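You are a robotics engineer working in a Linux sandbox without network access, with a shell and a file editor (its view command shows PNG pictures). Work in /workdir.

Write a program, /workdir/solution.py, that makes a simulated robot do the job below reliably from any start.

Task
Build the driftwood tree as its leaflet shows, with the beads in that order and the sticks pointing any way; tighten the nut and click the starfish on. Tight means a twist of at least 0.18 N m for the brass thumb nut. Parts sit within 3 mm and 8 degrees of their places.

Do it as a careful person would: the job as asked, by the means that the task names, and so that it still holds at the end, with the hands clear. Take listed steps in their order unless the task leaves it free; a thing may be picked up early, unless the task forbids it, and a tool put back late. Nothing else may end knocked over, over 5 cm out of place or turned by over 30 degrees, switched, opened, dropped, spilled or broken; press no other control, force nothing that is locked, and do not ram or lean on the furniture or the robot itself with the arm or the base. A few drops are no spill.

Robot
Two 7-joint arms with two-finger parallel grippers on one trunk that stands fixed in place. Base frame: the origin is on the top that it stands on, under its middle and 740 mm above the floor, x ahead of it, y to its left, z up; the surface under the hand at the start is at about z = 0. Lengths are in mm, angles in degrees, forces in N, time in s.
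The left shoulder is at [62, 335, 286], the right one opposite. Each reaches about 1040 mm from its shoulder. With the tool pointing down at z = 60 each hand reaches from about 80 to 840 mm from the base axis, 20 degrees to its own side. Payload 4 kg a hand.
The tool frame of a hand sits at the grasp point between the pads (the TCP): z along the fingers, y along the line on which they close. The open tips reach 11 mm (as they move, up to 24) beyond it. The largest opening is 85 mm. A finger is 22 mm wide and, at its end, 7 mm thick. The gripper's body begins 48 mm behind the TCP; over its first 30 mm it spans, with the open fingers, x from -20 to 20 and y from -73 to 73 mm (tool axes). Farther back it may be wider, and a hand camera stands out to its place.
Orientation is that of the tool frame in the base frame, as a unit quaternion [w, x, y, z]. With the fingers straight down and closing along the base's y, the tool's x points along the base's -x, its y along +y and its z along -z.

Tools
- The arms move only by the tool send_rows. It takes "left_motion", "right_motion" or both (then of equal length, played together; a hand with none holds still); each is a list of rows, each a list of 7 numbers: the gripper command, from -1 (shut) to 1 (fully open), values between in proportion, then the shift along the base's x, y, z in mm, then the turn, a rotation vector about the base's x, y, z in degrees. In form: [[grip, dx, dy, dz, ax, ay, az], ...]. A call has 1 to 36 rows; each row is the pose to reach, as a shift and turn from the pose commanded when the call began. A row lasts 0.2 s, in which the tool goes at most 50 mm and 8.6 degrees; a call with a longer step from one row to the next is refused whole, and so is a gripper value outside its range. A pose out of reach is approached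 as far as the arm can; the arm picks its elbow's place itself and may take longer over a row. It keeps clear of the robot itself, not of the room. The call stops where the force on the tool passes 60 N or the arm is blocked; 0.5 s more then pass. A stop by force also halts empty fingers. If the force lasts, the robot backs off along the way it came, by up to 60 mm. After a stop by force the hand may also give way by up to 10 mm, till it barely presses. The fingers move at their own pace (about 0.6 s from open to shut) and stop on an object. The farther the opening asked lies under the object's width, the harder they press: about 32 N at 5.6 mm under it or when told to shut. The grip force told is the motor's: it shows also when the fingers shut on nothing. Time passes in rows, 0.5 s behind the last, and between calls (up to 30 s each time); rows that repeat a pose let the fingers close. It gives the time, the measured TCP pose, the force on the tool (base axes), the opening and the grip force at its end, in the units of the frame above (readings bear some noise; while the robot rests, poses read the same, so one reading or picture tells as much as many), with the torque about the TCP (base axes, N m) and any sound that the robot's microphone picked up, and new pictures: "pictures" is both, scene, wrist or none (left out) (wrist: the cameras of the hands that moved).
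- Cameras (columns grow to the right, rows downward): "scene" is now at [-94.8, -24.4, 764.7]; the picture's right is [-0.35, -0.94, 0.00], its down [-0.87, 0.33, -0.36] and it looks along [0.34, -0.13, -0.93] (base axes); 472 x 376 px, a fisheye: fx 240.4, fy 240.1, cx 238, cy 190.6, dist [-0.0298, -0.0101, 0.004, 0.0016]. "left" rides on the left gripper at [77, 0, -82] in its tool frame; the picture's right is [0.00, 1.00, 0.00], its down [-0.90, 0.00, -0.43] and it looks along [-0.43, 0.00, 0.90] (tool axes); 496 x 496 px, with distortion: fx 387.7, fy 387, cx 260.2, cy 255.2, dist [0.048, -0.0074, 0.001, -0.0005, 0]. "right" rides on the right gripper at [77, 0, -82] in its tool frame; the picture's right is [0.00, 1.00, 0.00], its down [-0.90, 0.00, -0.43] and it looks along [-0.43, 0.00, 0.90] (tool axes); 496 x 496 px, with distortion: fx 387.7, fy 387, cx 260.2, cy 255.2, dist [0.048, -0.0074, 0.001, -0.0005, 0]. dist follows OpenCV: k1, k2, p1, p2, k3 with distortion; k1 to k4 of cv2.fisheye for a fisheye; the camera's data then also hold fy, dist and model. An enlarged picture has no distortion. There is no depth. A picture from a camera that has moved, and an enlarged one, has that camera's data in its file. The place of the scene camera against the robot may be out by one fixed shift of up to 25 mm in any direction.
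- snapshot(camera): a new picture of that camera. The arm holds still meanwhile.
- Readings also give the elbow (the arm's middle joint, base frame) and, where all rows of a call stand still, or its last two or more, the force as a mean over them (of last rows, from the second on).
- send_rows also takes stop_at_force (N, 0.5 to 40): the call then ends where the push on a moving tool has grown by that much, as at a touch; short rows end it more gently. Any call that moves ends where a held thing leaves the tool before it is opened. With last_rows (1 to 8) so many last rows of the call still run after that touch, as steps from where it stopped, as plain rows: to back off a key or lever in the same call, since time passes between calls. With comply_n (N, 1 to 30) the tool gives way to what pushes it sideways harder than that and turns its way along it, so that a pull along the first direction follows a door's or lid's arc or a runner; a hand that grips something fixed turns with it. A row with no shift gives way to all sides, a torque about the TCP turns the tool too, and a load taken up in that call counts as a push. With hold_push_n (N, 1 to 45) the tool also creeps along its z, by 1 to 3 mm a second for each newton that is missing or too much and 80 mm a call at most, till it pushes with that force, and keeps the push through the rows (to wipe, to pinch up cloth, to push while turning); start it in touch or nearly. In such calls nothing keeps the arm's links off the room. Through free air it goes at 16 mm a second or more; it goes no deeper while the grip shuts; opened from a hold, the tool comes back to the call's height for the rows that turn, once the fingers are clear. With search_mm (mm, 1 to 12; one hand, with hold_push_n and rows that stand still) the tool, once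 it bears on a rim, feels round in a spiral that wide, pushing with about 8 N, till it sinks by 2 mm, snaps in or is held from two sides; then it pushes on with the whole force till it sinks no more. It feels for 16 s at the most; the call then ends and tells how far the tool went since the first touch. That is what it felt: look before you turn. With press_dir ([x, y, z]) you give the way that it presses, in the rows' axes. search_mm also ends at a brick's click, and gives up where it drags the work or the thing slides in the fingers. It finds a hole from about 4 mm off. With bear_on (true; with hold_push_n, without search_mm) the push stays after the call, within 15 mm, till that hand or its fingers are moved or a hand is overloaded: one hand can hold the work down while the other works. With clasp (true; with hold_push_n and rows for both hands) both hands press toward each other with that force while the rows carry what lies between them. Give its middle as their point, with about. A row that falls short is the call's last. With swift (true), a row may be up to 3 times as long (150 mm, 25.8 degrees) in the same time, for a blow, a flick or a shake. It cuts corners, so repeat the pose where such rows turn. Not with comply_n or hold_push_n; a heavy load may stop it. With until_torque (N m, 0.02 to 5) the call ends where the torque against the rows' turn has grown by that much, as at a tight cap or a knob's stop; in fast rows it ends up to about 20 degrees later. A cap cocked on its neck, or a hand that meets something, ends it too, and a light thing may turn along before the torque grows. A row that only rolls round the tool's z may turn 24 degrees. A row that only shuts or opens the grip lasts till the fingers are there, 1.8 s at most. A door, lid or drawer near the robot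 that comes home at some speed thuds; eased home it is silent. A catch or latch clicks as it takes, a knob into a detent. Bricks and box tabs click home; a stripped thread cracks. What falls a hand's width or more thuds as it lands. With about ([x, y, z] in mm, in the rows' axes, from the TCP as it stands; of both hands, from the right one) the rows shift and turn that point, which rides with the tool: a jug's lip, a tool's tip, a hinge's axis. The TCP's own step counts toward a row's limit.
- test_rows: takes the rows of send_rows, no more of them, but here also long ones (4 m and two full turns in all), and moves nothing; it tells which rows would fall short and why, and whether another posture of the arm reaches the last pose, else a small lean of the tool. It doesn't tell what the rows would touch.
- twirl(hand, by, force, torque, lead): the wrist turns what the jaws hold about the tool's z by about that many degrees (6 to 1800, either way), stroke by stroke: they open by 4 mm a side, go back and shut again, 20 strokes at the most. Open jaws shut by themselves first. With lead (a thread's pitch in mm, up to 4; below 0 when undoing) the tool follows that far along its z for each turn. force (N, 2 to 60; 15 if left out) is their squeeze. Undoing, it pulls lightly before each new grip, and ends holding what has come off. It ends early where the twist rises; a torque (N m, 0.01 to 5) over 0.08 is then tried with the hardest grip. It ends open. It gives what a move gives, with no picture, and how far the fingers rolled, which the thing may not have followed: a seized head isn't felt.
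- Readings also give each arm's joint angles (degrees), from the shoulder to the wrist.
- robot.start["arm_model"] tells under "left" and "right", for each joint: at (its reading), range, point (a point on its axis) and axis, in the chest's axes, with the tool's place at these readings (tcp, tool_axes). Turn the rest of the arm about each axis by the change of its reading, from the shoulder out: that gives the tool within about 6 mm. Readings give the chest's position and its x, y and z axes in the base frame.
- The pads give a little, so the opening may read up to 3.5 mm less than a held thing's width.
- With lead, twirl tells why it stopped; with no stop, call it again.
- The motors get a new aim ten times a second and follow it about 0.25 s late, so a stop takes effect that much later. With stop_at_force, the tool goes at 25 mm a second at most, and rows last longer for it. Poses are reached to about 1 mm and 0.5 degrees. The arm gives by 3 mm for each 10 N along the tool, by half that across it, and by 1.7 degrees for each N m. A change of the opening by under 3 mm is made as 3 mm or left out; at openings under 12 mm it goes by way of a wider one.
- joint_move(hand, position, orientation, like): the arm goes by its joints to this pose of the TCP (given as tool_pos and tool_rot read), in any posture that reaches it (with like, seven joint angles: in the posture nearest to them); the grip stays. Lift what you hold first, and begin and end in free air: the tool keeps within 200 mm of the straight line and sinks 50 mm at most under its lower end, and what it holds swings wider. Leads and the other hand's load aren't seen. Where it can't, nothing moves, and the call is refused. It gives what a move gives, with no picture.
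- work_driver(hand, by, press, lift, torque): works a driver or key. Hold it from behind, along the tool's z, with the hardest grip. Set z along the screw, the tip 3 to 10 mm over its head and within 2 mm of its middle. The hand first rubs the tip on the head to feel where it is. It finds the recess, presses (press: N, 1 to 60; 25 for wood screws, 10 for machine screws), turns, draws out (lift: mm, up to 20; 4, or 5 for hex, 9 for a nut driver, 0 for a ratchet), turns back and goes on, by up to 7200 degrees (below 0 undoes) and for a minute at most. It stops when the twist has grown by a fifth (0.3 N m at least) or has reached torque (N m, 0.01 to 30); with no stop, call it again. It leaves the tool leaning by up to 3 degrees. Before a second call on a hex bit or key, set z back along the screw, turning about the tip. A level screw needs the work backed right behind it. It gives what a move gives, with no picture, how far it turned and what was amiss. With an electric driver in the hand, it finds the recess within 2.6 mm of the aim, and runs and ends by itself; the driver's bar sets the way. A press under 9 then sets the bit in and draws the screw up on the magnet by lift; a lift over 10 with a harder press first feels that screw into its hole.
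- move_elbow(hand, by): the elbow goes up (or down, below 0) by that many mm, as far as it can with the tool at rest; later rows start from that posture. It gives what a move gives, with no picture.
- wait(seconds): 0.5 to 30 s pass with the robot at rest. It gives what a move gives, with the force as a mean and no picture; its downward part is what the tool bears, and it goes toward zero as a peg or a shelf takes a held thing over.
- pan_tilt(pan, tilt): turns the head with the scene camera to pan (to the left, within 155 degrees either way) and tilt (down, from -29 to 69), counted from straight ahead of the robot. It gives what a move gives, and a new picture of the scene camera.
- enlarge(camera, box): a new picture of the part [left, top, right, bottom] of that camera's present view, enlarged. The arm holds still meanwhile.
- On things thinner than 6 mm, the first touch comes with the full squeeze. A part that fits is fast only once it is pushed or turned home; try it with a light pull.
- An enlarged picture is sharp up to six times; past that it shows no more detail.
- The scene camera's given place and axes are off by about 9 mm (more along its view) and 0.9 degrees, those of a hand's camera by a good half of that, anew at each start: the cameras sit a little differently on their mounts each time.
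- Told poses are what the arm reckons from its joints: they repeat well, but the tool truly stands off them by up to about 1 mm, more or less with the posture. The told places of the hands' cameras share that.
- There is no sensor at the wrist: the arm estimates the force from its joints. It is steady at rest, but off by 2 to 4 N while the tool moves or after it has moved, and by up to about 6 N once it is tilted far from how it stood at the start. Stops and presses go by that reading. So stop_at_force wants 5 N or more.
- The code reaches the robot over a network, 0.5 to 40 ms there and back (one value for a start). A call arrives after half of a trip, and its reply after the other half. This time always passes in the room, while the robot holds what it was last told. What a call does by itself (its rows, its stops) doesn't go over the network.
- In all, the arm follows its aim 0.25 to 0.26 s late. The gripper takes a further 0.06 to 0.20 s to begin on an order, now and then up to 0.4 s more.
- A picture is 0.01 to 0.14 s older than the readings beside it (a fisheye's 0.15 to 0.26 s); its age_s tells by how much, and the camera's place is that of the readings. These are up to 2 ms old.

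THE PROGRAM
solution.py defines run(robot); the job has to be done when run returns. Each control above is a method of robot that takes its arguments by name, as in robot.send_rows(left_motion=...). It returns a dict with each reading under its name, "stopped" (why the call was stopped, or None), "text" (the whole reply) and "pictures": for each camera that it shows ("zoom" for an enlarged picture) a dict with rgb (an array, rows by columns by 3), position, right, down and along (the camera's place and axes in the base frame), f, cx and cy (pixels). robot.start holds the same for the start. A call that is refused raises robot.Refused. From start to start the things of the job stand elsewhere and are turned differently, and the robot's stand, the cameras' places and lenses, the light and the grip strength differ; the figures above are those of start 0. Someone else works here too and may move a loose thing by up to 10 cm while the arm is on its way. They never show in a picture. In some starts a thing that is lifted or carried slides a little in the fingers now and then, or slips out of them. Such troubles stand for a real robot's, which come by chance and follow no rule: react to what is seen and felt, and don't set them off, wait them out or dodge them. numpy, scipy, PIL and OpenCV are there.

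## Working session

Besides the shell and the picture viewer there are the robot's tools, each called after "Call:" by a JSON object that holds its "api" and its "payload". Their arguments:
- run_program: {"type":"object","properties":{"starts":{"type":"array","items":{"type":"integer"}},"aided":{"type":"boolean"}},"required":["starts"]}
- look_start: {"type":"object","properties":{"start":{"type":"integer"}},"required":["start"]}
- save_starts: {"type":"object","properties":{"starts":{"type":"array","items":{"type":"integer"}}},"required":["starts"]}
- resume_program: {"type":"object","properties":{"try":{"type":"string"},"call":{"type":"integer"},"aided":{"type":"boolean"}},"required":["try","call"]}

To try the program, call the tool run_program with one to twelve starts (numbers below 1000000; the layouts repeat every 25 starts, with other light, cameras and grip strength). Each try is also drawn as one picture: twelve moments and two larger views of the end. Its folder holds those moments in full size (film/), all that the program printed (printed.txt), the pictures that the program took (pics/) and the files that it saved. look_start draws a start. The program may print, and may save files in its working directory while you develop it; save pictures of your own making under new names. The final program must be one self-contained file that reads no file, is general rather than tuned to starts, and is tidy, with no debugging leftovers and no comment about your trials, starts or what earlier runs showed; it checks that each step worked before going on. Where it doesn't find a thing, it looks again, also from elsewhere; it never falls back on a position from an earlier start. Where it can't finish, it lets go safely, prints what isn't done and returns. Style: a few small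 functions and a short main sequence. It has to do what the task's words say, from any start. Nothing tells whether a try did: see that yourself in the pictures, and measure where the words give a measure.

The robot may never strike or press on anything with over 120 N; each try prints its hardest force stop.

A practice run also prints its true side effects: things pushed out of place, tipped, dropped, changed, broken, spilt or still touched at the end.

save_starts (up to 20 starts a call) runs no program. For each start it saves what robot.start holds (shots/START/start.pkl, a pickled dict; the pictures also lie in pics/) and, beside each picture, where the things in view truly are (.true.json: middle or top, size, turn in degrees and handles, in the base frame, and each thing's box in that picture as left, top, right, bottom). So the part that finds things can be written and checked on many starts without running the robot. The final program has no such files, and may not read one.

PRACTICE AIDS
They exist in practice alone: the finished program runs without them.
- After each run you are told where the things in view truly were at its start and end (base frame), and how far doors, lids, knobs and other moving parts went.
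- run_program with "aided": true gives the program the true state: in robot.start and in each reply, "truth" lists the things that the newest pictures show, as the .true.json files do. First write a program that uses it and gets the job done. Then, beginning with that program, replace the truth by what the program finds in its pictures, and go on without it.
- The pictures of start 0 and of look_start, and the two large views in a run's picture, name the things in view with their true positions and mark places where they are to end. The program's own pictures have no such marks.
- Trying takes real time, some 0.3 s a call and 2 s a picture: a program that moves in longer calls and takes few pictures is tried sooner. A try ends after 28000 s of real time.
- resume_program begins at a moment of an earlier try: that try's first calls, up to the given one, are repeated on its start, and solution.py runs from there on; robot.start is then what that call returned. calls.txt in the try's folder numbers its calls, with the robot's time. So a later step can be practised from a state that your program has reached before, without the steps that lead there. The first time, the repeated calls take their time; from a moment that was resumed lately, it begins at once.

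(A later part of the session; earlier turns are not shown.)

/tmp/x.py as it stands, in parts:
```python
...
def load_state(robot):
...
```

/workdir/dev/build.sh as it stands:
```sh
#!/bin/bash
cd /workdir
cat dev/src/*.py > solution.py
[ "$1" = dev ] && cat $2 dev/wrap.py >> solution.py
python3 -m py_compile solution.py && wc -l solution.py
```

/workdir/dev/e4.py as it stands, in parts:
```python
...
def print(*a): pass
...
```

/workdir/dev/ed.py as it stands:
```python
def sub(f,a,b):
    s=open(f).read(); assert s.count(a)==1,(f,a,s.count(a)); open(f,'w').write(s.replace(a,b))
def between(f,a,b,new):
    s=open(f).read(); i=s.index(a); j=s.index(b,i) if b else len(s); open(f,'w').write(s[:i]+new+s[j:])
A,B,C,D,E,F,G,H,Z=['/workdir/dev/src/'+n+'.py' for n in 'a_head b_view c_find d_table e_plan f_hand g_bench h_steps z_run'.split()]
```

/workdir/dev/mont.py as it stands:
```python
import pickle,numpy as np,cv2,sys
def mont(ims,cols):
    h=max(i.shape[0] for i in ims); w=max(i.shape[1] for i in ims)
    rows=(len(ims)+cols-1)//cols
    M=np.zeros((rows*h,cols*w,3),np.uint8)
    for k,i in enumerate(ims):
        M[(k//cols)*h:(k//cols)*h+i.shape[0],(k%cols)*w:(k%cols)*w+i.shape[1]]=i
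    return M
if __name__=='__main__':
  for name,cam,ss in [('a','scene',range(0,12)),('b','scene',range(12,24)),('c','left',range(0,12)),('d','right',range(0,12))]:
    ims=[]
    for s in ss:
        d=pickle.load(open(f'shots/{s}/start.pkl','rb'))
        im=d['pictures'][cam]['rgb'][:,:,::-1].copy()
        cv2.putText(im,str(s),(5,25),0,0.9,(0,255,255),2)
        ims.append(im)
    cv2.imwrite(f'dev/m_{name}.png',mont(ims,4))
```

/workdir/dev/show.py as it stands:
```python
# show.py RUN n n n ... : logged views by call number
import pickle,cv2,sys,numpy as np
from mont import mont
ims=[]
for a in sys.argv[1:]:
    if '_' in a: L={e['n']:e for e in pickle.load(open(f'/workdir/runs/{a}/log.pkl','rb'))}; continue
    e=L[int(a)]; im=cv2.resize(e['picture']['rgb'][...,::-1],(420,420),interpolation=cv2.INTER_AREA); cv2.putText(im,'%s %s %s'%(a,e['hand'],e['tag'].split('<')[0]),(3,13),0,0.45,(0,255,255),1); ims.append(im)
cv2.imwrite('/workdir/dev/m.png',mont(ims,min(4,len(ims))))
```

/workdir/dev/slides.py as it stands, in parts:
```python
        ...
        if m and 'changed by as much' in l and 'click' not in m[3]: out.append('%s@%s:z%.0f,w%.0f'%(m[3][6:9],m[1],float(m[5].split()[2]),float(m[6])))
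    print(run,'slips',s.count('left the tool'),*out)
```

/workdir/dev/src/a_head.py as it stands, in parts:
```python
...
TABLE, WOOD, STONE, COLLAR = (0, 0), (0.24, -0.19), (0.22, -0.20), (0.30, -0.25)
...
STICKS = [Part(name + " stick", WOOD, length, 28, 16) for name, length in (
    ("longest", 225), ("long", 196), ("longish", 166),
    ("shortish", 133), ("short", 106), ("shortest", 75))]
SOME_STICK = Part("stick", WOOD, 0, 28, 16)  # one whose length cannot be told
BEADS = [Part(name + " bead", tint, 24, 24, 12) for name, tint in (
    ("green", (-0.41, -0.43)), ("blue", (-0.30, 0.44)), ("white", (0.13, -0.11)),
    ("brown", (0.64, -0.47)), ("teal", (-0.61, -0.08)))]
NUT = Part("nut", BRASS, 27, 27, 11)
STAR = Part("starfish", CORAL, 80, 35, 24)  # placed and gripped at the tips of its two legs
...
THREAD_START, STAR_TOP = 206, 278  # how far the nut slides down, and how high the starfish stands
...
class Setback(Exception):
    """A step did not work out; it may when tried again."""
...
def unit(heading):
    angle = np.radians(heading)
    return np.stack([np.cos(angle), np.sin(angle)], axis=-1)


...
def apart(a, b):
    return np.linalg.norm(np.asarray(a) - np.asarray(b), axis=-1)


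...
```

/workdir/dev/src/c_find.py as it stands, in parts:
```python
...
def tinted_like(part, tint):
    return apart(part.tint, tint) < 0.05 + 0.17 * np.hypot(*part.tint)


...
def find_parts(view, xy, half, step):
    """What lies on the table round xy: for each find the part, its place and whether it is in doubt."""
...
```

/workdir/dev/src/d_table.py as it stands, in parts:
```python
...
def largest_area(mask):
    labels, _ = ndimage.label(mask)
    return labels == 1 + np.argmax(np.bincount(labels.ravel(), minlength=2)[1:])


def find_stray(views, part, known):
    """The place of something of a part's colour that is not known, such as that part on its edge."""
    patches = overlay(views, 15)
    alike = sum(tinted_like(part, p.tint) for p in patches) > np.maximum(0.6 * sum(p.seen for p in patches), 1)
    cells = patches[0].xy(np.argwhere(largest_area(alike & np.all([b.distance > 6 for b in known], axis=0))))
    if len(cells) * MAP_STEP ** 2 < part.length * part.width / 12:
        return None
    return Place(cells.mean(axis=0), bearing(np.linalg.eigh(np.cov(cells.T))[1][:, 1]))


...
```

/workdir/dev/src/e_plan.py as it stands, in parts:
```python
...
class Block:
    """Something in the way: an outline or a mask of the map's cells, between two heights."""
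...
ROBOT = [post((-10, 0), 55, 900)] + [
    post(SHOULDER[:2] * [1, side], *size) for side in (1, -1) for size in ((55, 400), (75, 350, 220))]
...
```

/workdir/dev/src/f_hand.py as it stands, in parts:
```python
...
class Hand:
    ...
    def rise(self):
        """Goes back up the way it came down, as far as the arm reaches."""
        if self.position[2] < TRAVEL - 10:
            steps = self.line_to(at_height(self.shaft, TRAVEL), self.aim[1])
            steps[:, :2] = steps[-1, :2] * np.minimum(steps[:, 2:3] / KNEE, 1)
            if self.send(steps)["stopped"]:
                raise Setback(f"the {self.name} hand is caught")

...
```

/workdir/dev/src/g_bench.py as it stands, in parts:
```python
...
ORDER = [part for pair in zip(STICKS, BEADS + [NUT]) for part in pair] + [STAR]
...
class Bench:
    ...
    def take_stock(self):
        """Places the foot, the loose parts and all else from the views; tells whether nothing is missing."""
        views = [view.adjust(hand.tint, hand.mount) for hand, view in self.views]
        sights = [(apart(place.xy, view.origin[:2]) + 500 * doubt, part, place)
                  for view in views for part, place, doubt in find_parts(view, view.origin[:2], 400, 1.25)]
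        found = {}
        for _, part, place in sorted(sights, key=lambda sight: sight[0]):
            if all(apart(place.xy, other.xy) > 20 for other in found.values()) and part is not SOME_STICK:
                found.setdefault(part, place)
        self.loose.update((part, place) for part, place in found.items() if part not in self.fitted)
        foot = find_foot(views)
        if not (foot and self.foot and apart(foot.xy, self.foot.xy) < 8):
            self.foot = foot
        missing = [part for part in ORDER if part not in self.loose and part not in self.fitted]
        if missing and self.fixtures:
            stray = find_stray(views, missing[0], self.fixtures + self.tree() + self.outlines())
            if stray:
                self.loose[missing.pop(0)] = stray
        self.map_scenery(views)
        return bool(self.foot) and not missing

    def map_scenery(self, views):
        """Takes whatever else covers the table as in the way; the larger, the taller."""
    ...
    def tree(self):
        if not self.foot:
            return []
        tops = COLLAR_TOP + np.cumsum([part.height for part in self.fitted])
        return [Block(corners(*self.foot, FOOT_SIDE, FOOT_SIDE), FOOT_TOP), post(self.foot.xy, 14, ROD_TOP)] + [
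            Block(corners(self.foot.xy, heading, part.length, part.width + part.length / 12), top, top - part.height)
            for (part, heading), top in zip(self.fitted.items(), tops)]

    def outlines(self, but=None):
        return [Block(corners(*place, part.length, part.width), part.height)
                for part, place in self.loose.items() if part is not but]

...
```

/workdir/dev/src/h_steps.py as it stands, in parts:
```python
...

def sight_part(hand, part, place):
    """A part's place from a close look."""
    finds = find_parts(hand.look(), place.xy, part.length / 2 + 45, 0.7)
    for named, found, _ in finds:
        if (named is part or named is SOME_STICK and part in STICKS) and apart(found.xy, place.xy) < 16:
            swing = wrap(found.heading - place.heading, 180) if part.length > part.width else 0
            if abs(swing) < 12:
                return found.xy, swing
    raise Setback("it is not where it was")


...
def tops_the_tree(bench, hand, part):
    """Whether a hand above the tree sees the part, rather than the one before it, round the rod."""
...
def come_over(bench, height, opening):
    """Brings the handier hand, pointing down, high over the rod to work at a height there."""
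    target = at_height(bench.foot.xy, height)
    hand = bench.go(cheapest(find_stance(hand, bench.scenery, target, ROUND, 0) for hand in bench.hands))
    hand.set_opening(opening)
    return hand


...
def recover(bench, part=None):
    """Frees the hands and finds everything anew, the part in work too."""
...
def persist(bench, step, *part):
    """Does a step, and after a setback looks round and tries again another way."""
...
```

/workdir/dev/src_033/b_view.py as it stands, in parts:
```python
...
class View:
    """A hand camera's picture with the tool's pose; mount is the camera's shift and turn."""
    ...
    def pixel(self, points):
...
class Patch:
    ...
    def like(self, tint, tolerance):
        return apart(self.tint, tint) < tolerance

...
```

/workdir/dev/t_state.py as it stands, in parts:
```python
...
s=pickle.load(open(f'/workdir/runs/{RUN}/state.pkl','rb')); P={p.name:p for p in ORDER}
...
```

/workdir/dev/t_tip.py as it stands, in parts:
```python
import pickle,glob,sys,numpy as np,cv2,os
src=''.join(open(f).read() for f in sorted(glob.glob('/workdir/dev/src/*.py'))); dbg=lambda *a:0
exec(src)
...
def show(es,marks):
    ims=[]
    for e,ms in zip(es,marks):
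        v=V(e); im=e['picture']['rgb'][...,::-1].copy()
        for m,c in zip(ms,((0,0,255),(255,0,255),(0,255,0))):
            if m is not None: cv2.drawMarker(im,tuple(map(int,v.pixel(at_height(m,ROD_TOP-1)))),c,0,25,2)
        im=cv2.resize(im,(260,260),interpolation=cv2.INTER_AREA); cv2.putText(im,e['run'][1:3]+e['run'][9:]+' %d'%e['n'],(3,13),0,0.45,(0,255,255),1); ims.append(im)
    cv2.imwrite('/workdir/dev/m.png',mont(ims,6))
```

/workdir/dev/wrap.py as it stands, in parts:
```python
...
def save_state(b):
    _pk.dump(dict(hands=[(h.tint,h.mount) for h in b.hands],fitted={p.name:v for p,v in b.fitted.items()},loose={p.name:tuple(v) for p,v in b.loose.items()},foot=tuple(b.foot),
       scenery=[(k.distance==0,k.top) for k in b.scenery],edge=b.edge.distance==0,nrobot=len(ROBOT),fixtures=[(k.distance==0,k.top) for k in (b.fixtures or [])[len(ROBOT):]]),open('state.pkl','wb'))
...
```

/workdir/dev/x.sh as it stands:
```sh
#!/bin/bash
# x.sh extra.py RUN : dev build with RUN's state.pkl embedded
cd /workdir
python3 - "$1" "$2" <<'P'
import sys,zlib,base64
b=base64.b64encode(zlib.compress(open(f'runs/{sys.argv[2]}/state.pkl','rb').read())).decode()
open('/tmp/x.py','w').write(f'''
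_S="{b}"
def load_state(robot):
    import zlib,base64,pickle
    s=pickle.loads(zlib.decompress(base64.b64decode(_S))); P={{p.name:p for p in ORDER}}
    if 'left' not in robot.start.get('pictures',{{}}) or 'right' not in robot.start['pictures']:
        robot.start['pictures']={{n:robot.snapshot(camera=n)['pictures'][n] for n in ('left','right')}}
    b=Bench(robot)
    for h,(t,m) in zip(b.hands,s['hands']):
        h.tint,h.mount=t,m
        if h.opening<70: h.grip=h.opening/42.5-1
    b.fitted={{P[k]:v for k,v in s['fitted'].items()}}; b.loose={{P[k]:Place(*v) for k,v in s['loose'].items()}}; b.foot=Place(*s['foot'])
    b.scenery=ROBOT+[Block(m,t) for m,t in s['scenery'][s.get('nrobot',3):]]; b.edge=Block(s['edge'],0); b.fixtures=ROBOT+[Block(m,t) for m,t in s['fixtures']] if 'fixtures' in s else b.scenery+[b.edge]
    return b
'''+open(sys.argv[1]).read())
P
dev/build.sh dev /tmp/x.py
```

```bash
cd /workdir/dev; cat > t_flip.py <<'E'
import pickle,glob,sys,re,numpy as np,cv2,os
src=''.join(open(f).read() for f in sorted(glob.glob('/workdir/dev/src/*.py'))); dbg=lambda *a:0
exec(src)
from mont import mont
def top(e):
    v=View(e['picture'],e['pose'],e['opening'],e['tint'],e['mount'])
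    pos,ax=e['pose']; c=(pos+ax@np.array([-8,0,24]))[:2]
    F=[(apart(pl.xy,c),p,pl) for p,pl,_ in find_parts(v,c,170,0.7) if p in STICKS or p is SOME_STICK]
    if not F: return None
    _,p,pl=min(F,key=lambda f:f[0])
    a,b=np.meshgrid(np.arange(-122,122,0.6),np.arange(-24,24,0.6))
    xy=pl.xy+a[...,None]*unit(pl.heading)-b[...,None]*unit(pl.heading+90)
    px=v.pixel(np.dstack([xy,np.full(a.shape,10.)])).astype(np.float32)
    return cv2.remap(e['picture']['rgb'][...,::-1].copy(),px,None,cv2.INTER_CUBIC)
ims=[]
for f in sorted(glob.glob('/workdir/runs/0[34]*/dev.txt')):
    run=f.split('/')[-2]
    if int(run[:3])<int(sys.argv[1]) or int(run[:3])>int(sys.argv[2]) or not os.path.exists(f.replace('dev.txt','log.pkl')): continue
    N=[int(l.split()[0]) for l in open(f) if 'left the tool' in l and l[0].isdigit()]
    if not N: continue
    L=[e for e in pickle.load(open(f.replace('dev.txt','log.pkl'),'rb')) if e['tag'].startswith('sight_part')]
    for n in N:
        A=[e for e in L if e['n']<n][-2:-1]; B=[e for e in L if e['n']>n][:1]
        if not(A and B): continue
        t=[top(A[0]),top(B[0])]
        if any(x is None for x in t): continue
        t=[np.clip(x*(150/np.percentile(x,95)),0,255).astype(np.uint8) for x in t]
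        im=np.vstack(t+[np.zeros((5,t[0].shape[1],3),np.uint8)]); cv2.putText(im,run[1:3]+' '+run[9:]+' %d'%n,(3,11),0,0.4,(0,255,255),1); ims.append(im)
print(len(ims)); cv2.imwrite('/workdir/dev/m.png',mont(ims,4))
E
python3 t_flip.py 31 37
```

```text
21
```

View /workdir/dev/m.png

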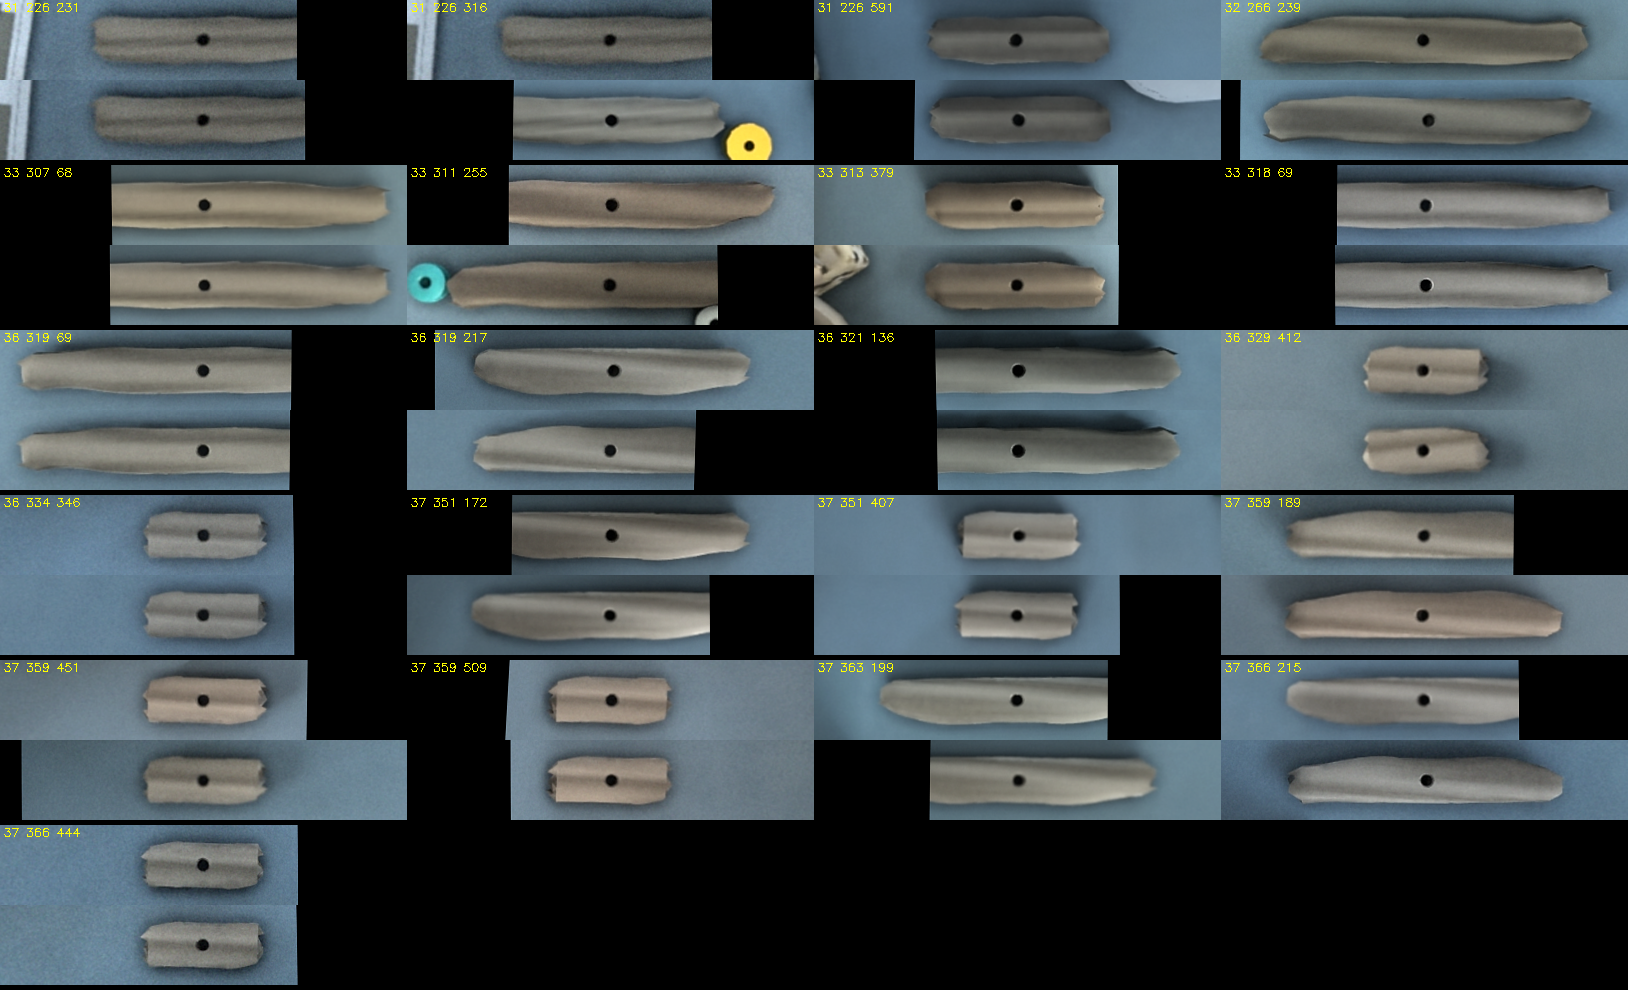

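```bash
cd /workdir/dev; cat t_state.py | head -40; python3 show.py 039_start334 7 9 11 13 19 21 23 25
```

```text
# offline: load RUN's state.pkl into a fake bench
import sys
RUN=sys.argv[1]; sys.argv=['x']
exec(open('/workdir/dev/t_plan.py').read().split("if __name__")[0])
np.set_printoptions(precision=0,suppress=True,linewidth=200)
s=pickle.load(open(f'/workdir/runs/{RUN}/state.pkl','rb')); P={p.name:p for p in ORDER}
R=Fake(); b=Bench(R)
b.fitted={P[k]:v for k,v in s['fitted'].items()}; b.loose={P[k]:Place(*v) for k,v in s['loose'].items()}; b.foot=Place(*s['foot'])
b.scenery=ROBOT+[Block(m,t) for m,t in s['scenery'][s.get('nrobot',3):]]; b.edge=Block(s['edge'],0)
def draw():
    H=np.zeros((MAP_CELLS,)*2)
    for k in b.around(None): H=np.maximum(H,(k.distance==0)*min(k.top+40,300))
    im=cv2.applyColorMap(np.uint8(H*255/300),cv2.COLORMAP_JET); im[b.edge.distance==0]//=2
    cv2.imwrite('/workdir/dev/m.png',cv2.resize(im[100:460][::-1,::-1],None,fx=2,fy=2,interpolation=0))
def why(part):
  pl=b.loose[part]; blocks=b.around(part); print(pl)
  for hand in b.hands:
   for skew in (0,180):
    for tilt in (0,25,50):
        axes=attitude(pl.heading+skew,tilt); pos=at_height(pl.xy,0)-axes@grasp_point(part,tilt)
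        places=np.linspace(at_height(pos,360),pos,6)
        joints=solve_arm(hand.side,(places-310*axes[:,2])[:,None],axes,SWIVELS)
        gaps=[hand_gap([k],hand_spheres(49),places,axes).min() for k in blocks]
        print(hand.name,skew,tilt,'gap',np.argmin(gaps),round(min(gaps)),'jm',joint_margin(joints).min(0).max().round(),'arm',clearance(blocks+[OTHER_ARM[hand.side]],follow_arm(hand.side,joints)[2],55).min(0).max().round())
```

View /workdir/dev/m.png

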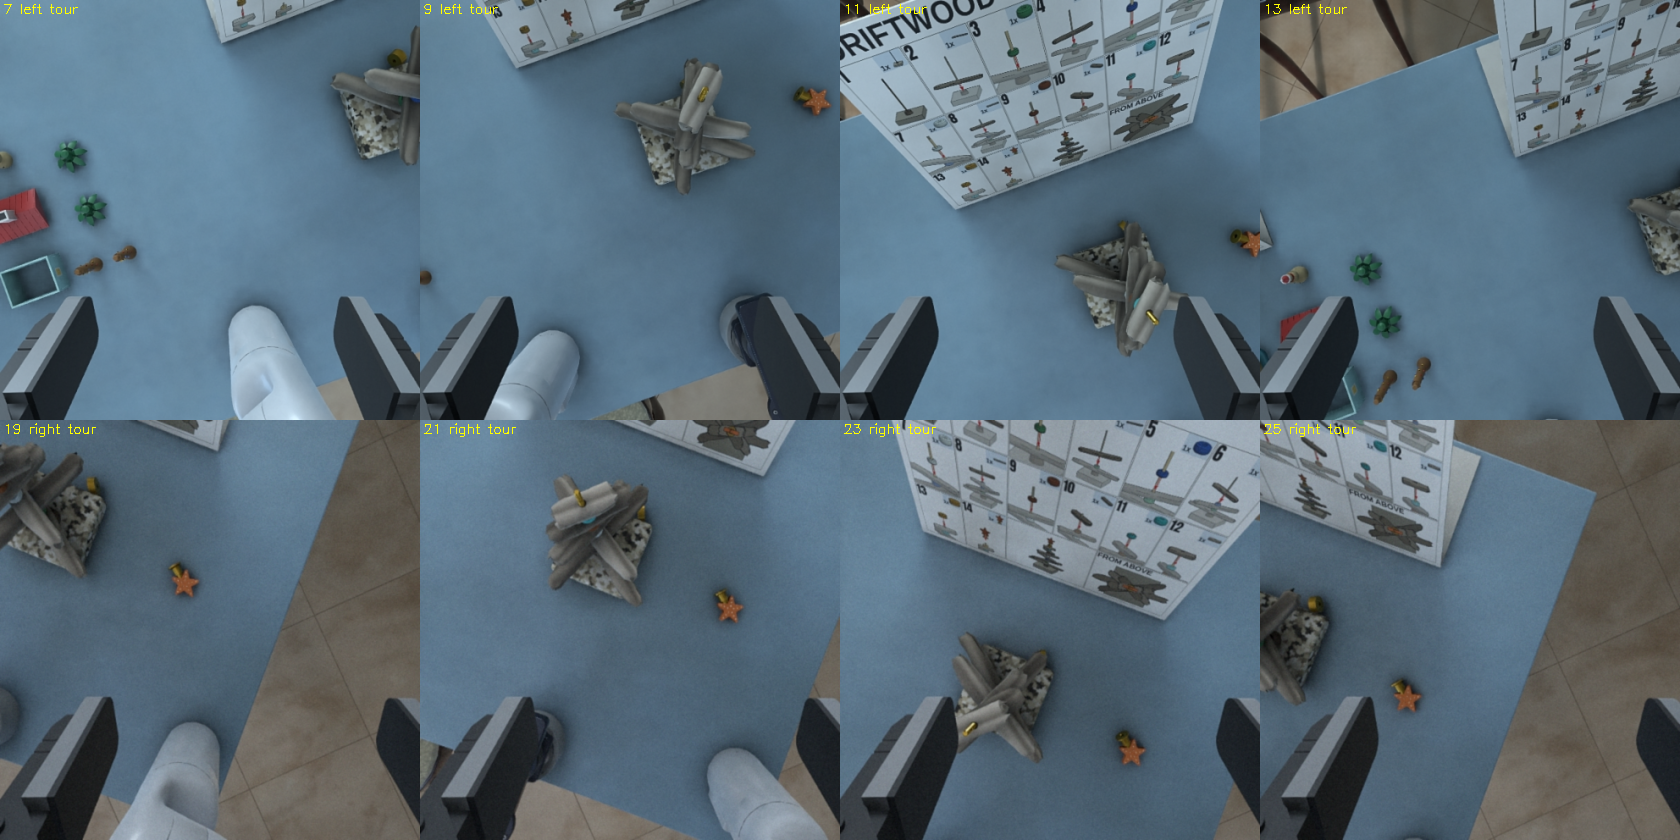

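```bash
cd /workdir; cat > dev/edit1.py <<'E'
from ed import *
sub(D,'''    alike = sum(tinted_like(part, p.tint) for p in patches) > np.maximum(0.6 * sum(p.seen for p in patches), 1)
''','''    alike = sum(tinted_like(part, p.tint) for p in patches) > 1 + 2 * sum(p.like(TABLE, 0.12) for p in patches)
''')
sub(G,'''            stray = find_stray(views, missing[0], self.fixtures + self.tree() + self.outlines())
''','''            known = [block for block in self.tree() if block.bottom < 0 or missing[0] in STICKS]
            stray = find_stray(views, missing[0], known + self.fixtures + self.outlines())
''')
E
python3 dev/edit1.py; cd dev; cat > t_stray.py <<'E'
import sys
A=sys.argv[1:]
sys.argv=['x',A[0]]
exec(open('t_state.py').read())
b.fixtures=ROBOT+[Block(m,t) for m,t in s['fixtures']]
L=[e for e in pickle.load(open(f'/workdir/runs/{A[0]}/log.pkl','rb')) if e['tag'].startswith('tour')]
for es in (L[-30:-20],L[-30:]):
    views=[View(e['picture'],e['pose'],e['opening'],e['tint'],e['mount']) for e in es]
    for part in (NUT,STAR,STICKS[0],*BEADS):
        known=[k for k in b.tree() if k.bottom<0 or part in STICKS]
        print(part.name,find_stray(views,part,known+b.fixtures+b.outlines(but=part)),end='; ')
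    print()
E
python3 t_stray.py 039_start334; python3 t_stray.py 033_start309;  python3 t_stray.py 033_start311
```

```text
nut Place(xy=array([410., -37.]), heading=59.03624346792647); starfish Place(xy=array([ 316., -226.]), heading=157.5000000000001); longest stick None; green bead None; blue bead None; white bead Place(xy=array([ -8., 387.]), heading=52.58136666401506); brown bead None; teal bead None; 
nut Place(xy=array([411., -37.]), heading=66.53643721743778); starfish Place(xy=array([ 316., -227.]), heading=152.7033847885566); longest stick Place(xy=array([ 151., -416.]), heading=178.1253567024178); green bead None; blue bead None; white bead Place(xy=array([-20., 389.]), heading=152.17403264493575); brown bead None; teal bead None; Traceback (most recent call last):
  File "/workdir/dev/t_stray.py", line 5, in <module>
    b.fixtures=ROBOT+[Block(m,t) for m,t in s['fixtures']]
                                            ~^^^^^^^^^^^^
KeyError: 'fixtures'
Traceback (most recent call last):
  File "/workdir/dev/t_stray.py", line 5, in <module>
    b.fixtures=ROBOT+[Block(m,t) for m,t in s['fixtures']]
                                            ~^^^^^^^^^^^^
KeyError: 'fixtures'
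```

```bash
cd /workdir; cat > dev/edit1.py <<'E'
from ed import *
sub(D,'''    alike = sum(tinted_like(part, p.tint) for p in patches) > 1 + 2 * sum(p.like(TABLE, 0.12) for p in patches)
''','''    votes = sum(tinted_like(part, p.tint) - 1.5 * p.like(TABLE, 0.12) - 0.25 * p.seen for p in patches)
''')
sub(D,'''largest_area(alike & np.all''','''largest_area((votes > 1.2) & np.all''')
E
python3 dev/edit1.py; cd dev; sed -i 's/es in (L\[-30:-20\],L\[-30:\])/es in (L[-10:],L[-30:-10],L[-30:])/; s/print(part.name,find_stray(views,part,known+b.fixtures+b.outlines(but=part)),end=.; .)/r=find_stray(views,part,known+b.fixtures+b.outlines(but=part)); r and print(part.name,r.xy,end="; ")/' t_stray.py; for r in 039_start334 036_start334 036_start333 037_start372 037_start366 037_start369; do echo $r; python3 t_stray.py $r; done
```

```text
039_start334
nut [411. -37.]; starfish [ 315. -226.]; longest stick [ 183. -413.]; white bead [ 733. -235.]; 
nut [410. -36.]; starfish [ 316. -228.]; longest stick [ -52. -136.]; white bead [-10. 386.]; 
nut [410. -36.]; starfish [ 316. -227.]; longest stick [ 151. -416.]; white bead [-20. 389.]; 
036_start334
nut [415.  25.]; starfish [ 317. -227.]; white bead [ -8. 387.]; 
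nut [415.  25.]; starfish [ 316. -226.]; longest stick [ -52. -136.]; white bead [-33. 364.]; 
nut [415.  25.]; starfish [ 316. -226.]; longest stick [ -52. -144.]; white bead [-35. 353.]; 
036_start333
nut [ 317. -252.]; starfish [ 433. -366.]; brown bead [ 422. -261.]; 
037_start372
nut [440.  51.]; starfish [ 356. -113.]; longest stick [ 399. -500.]; green bead [302. 519.]; blue bead [ 429. -231.]; white bead [617.  23.]; brown bead [ 287. -150.]; teal bead [ 513. -298.]; 
nut [441.  52.]; starfish [ 356. -113.]; longest stick [ 452. -556.]; green bead [301. 520.]; blue bead [ 430. -230.]; white bead [619.  23.]; brown bead [ 288. -150.]; teal bead [ 514. -299.]; 
nut [441.  52.]; starfish [ 356. -111.]; longest stick [ 506. -403.]; green bead [301. 519.]; blue bead [ 430. -230.]; white bead [633.  21.]; brown bead [ 287. -150.]; teal bead [ 514. -298.]; 
037_start366
nut [124.  50.]; starfish [332. -10.]; longest stick [ 377. -188.]; white bead [ -15. -377.]; brown bead [332.  -9.]; 
nut [123.  55.]; starfish [333. -12.]; longest stick [556. 123.]; white bead [ 464. -301.]; brown bead [334. -12.]; teal bead [ 319. -222.]; 
nut [124.  51.]; starfish [332. -10.]; white bead [-50. 152.]; brown bead [332. -10.]; 
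037_start369
nut [ 185. -181.]; starfish [ 376. -238.]; longest stick [210. 156.]; white bead [732.   8.]; brown bead [ 377. -239.]; teal bead [ 386. -313.]; 
nut [ 184. -181.]; starfish [ 376. -237.]; longest stick [153. 203.]; blue bead [ 272. -460.]; white bead [ -26. -376.]; brown bead [ 376. -238.]; teal bead [ 385. -313.]; 
nut [ 184. -181.]; starfish [ 376. -238.]; longest stick [ 268. -270.]; white bead [ -26. -376.]; brown bead [ 376. -238.]; teal bead [ 385. -313.]; Traceback (most recent call last):
  File "/workdir/dev/t_stray.py", line 11, in <module>
    r=find_stray(views,part,known+b.fixtures+b.outlines(but=part)); r and print(part.name,r.xy,end="; ")
  File "<string>", line 365, in find_stray
IndexError: list index out of range
```

```bash
cd /workdir; cat > dev/edit1.py <<'E'
from ed import *
between(G,'''        missing = [part for part in ORDER''','''    def map_scenery(''','''        self.map_scenery(views)
        return bool(self.foot) and len(self.loose) + len(self.fitted) == len(ORDER)

    def seek_stray(self, part):
        """Looks through the views again for a part that does not lie flat."""
        views = [view for _, view in self.views]
        known = [block for block in self.tree() if block.bottom < 0 or part in STICKS]
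        place = find_stray(views, part, known + self.fixtures + self.outlines())
        if place:
            self.loose[part] = place
            self.map_scenery(views)

''')
between(H,'''    if part is STAR or part and part not in bench.loose:''','''def persist(''','''    missing = part and part not in bench.loose
    if (missing or part is STAR) and tops_the_tree(bench, come_over(bench, STAR_TOP, 85), part):
        bench.fitted[part] = bench.tried[-1].heading
        bench.loose.pop(part, None)
    elif missing:
        bench.seek_stray(part)


''')
E
cat dev/ed.py; python3 dev/edit1.py; grep -n -A14 "def take_stock" dev/src/g_bench.py | tail -5; grep -n -B3 -A3 "def map_scenery" dev/src/g_bench.py; grep -n -A16 "^def recover" dev/src/h_steps.py
```

```text
def sub(f,a,b):
    s=open(f).read(); assert s.count(a)==1,(f,a,s.count(a)); open(f,'w').write(s.replace(a,b))
def between(f,a,b,new):
    s=open(f).read(); i=s.index(a); j=s.index(b,i) if b else len(s); open(f,'w').write(s[:i]+new+s[j:])
A,B,C,D,E,F,G,H,Z=['/workdir/dev/src/'+n+'.py' for n in 'a_head b_view c_find d_table e_plan f_hand g_bench h_steps z_run'.split()]
67-        foot = find_foot(views)
68-        if not (foot and self.foot and apart(foot.xy, self.foot.xy) < 8):
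69-            self.foot = foot
70-        self.map_scenery(views)
71-        return bool(self.foot) and len(self.loose) + len(self.fitted) == len(ORDER)
79-            self.loose[part] = place
80-            self.map_scenery(views)
81-
82:    def map_scenery(self, views):
83-        """Takes whatever else covers the table as in the way; the larger, the taller."""
84-        top, covered = map_table(views)
85-        slopes = [Block(corners(*leaflet, LEAFLET_DEPTH * (1 - k / 10), LEAFLET_WIDTH), LEAFLET_TOP * (k + 1) / 10)
363:def recover(bench, part=None):
364-    """Frees the hands and finds everything anew, the part in work too."""
365-    bench.fitted.pop(part, None)
366-    free_hands(bench)
367-    bench.loose.pop(part, None)
368-    bench.survey()
369-    missing = part and part not in bench.loose
370-    if (missing or part is STAR) and tops_the_tree(bench, come_over(bench, STAR_TOP, 85), part):
371-        bench.fitted[part] = bench.tried[-1].heading
372-        bench.loose.pop(part, None)
373-    elif missing:
374-        bench.seek_stray(part)
375-
376-
377-def persist(bench, step, *part):
378-    """Does a step, and after a setback looks round and tries again another way."""
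379-    for hand in bench.hands:
```

```bash
cd /workdir; cat > dev/e_put.py <<'E'
_hw=hopping_way; _k=[0]
def hopping_way(hand,blocks,goal):
    if hand.load and _k[0]<1:
        _k[0]+=1; raise Setback('injected: no way')
    return _hw(hand,blocks,goal)
def run(robot):
    b=load_state(robot); b.fitted.pop(NUT,None); b.fitted.pop(STAR,None)
    for h in b.hands: h.rise()
    recover(b,NUT)
    try: persist(b,thread,NUT)
    except Setback as e: print('Stopped',e)
    persist(b,withdraw); save_state(b)
E
dev/x.sh dev/e_put.py 037_start350
```

```text
1292 solution.py
```

Call:
{"api": "resume_program", "payload": {"try": "037_start350", "call": 383}}

```text
start 350: the program ran to its end; ended at 797 s after 93 calls; force stops 0; side effects: none; picture: runs/041_start350/film.png
truly, at the start (base frame, mm): stone foot middle [306.0, -57.0, 114.0], turned -87.0 degrees; longest driftwood stick middle [452.0, 123.0, 8.0], turned -81.0 degrees; green sea glass bead middle [451.0, -472.0, 6.0], turned -167.0 degrees; long driftwood stick middle [175.0, -268.0, 8.0], turned 85.0 degrees; longish driftwood stick middle [190.0, 49.0, 8.0], turned -97.0 degrees; white sea glass bead middle [436.0, -225.0, 6.0], turned 9.0 degrees; shortish driftwood stick middle [352.0, -302.0, 8.0], turned 152.0 degrees; short driftwood stick middle [350.0, 241.0, 8.0], turned -74.0 degrees; shortest driftwood stick middle [152.0, 192.0, 8.0], turned 46.0 degrees; brass thumb nut middle [465.0, -66.0, 6.0], turned 88.0 degrees; starfish topper middle [521.0, -385.0, 8.0], turned -97.0 degrees; driftwood tree leaflet middle [637.0, -60.0, 133.0], turned -89.0 degrees; palm crown middle [445.0, 419.0, 15.0], turned -90.0 degrees; palm trunk middle [260.0, 385.0, 37.0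], turned -90.0 degrees; palm crown middle [350.0, 419.0, 15.0], turned -90.0 degrees
truly, at the end (base frame, mm): stone foot middle [306.0, -57.0, 114.0], turned -87.0 degrees; longest driftwood stick middle [305.0, -56.0, 52.0], turned -119.0 degrees; long driftwood stick middle [306.0, -56.0, 80.0], turned 60.0 degrees; longish driftwood stick middle [305.0, -57.0, 108.0], turned -120.0 degrees; shortish driftwood stick middle [305.0, -56.0, 135.0], turned 61.0 degrees; short driftwood stick middle [307.0, -57.0, 163.0], turned -60.0 degrees; shortest driftwood stick middle [306.0, -55.0, 191.0], turned 59.0 degrees; brass thumb nut middle [306.0, -57.0, 211.0], turned 89.0 degrees; starfish topper middle [521.0, -385.0, 8.0], turned -97.0 degrees; keeper cottage middle [270.0, 535.0, 19.0], turned -90.0 degrees
37 injected: no way
```

```bash
cd /workdir; dev/build.sh dev; cp -r dev/src dev/src_042
```

```text
1266 solution.py
```

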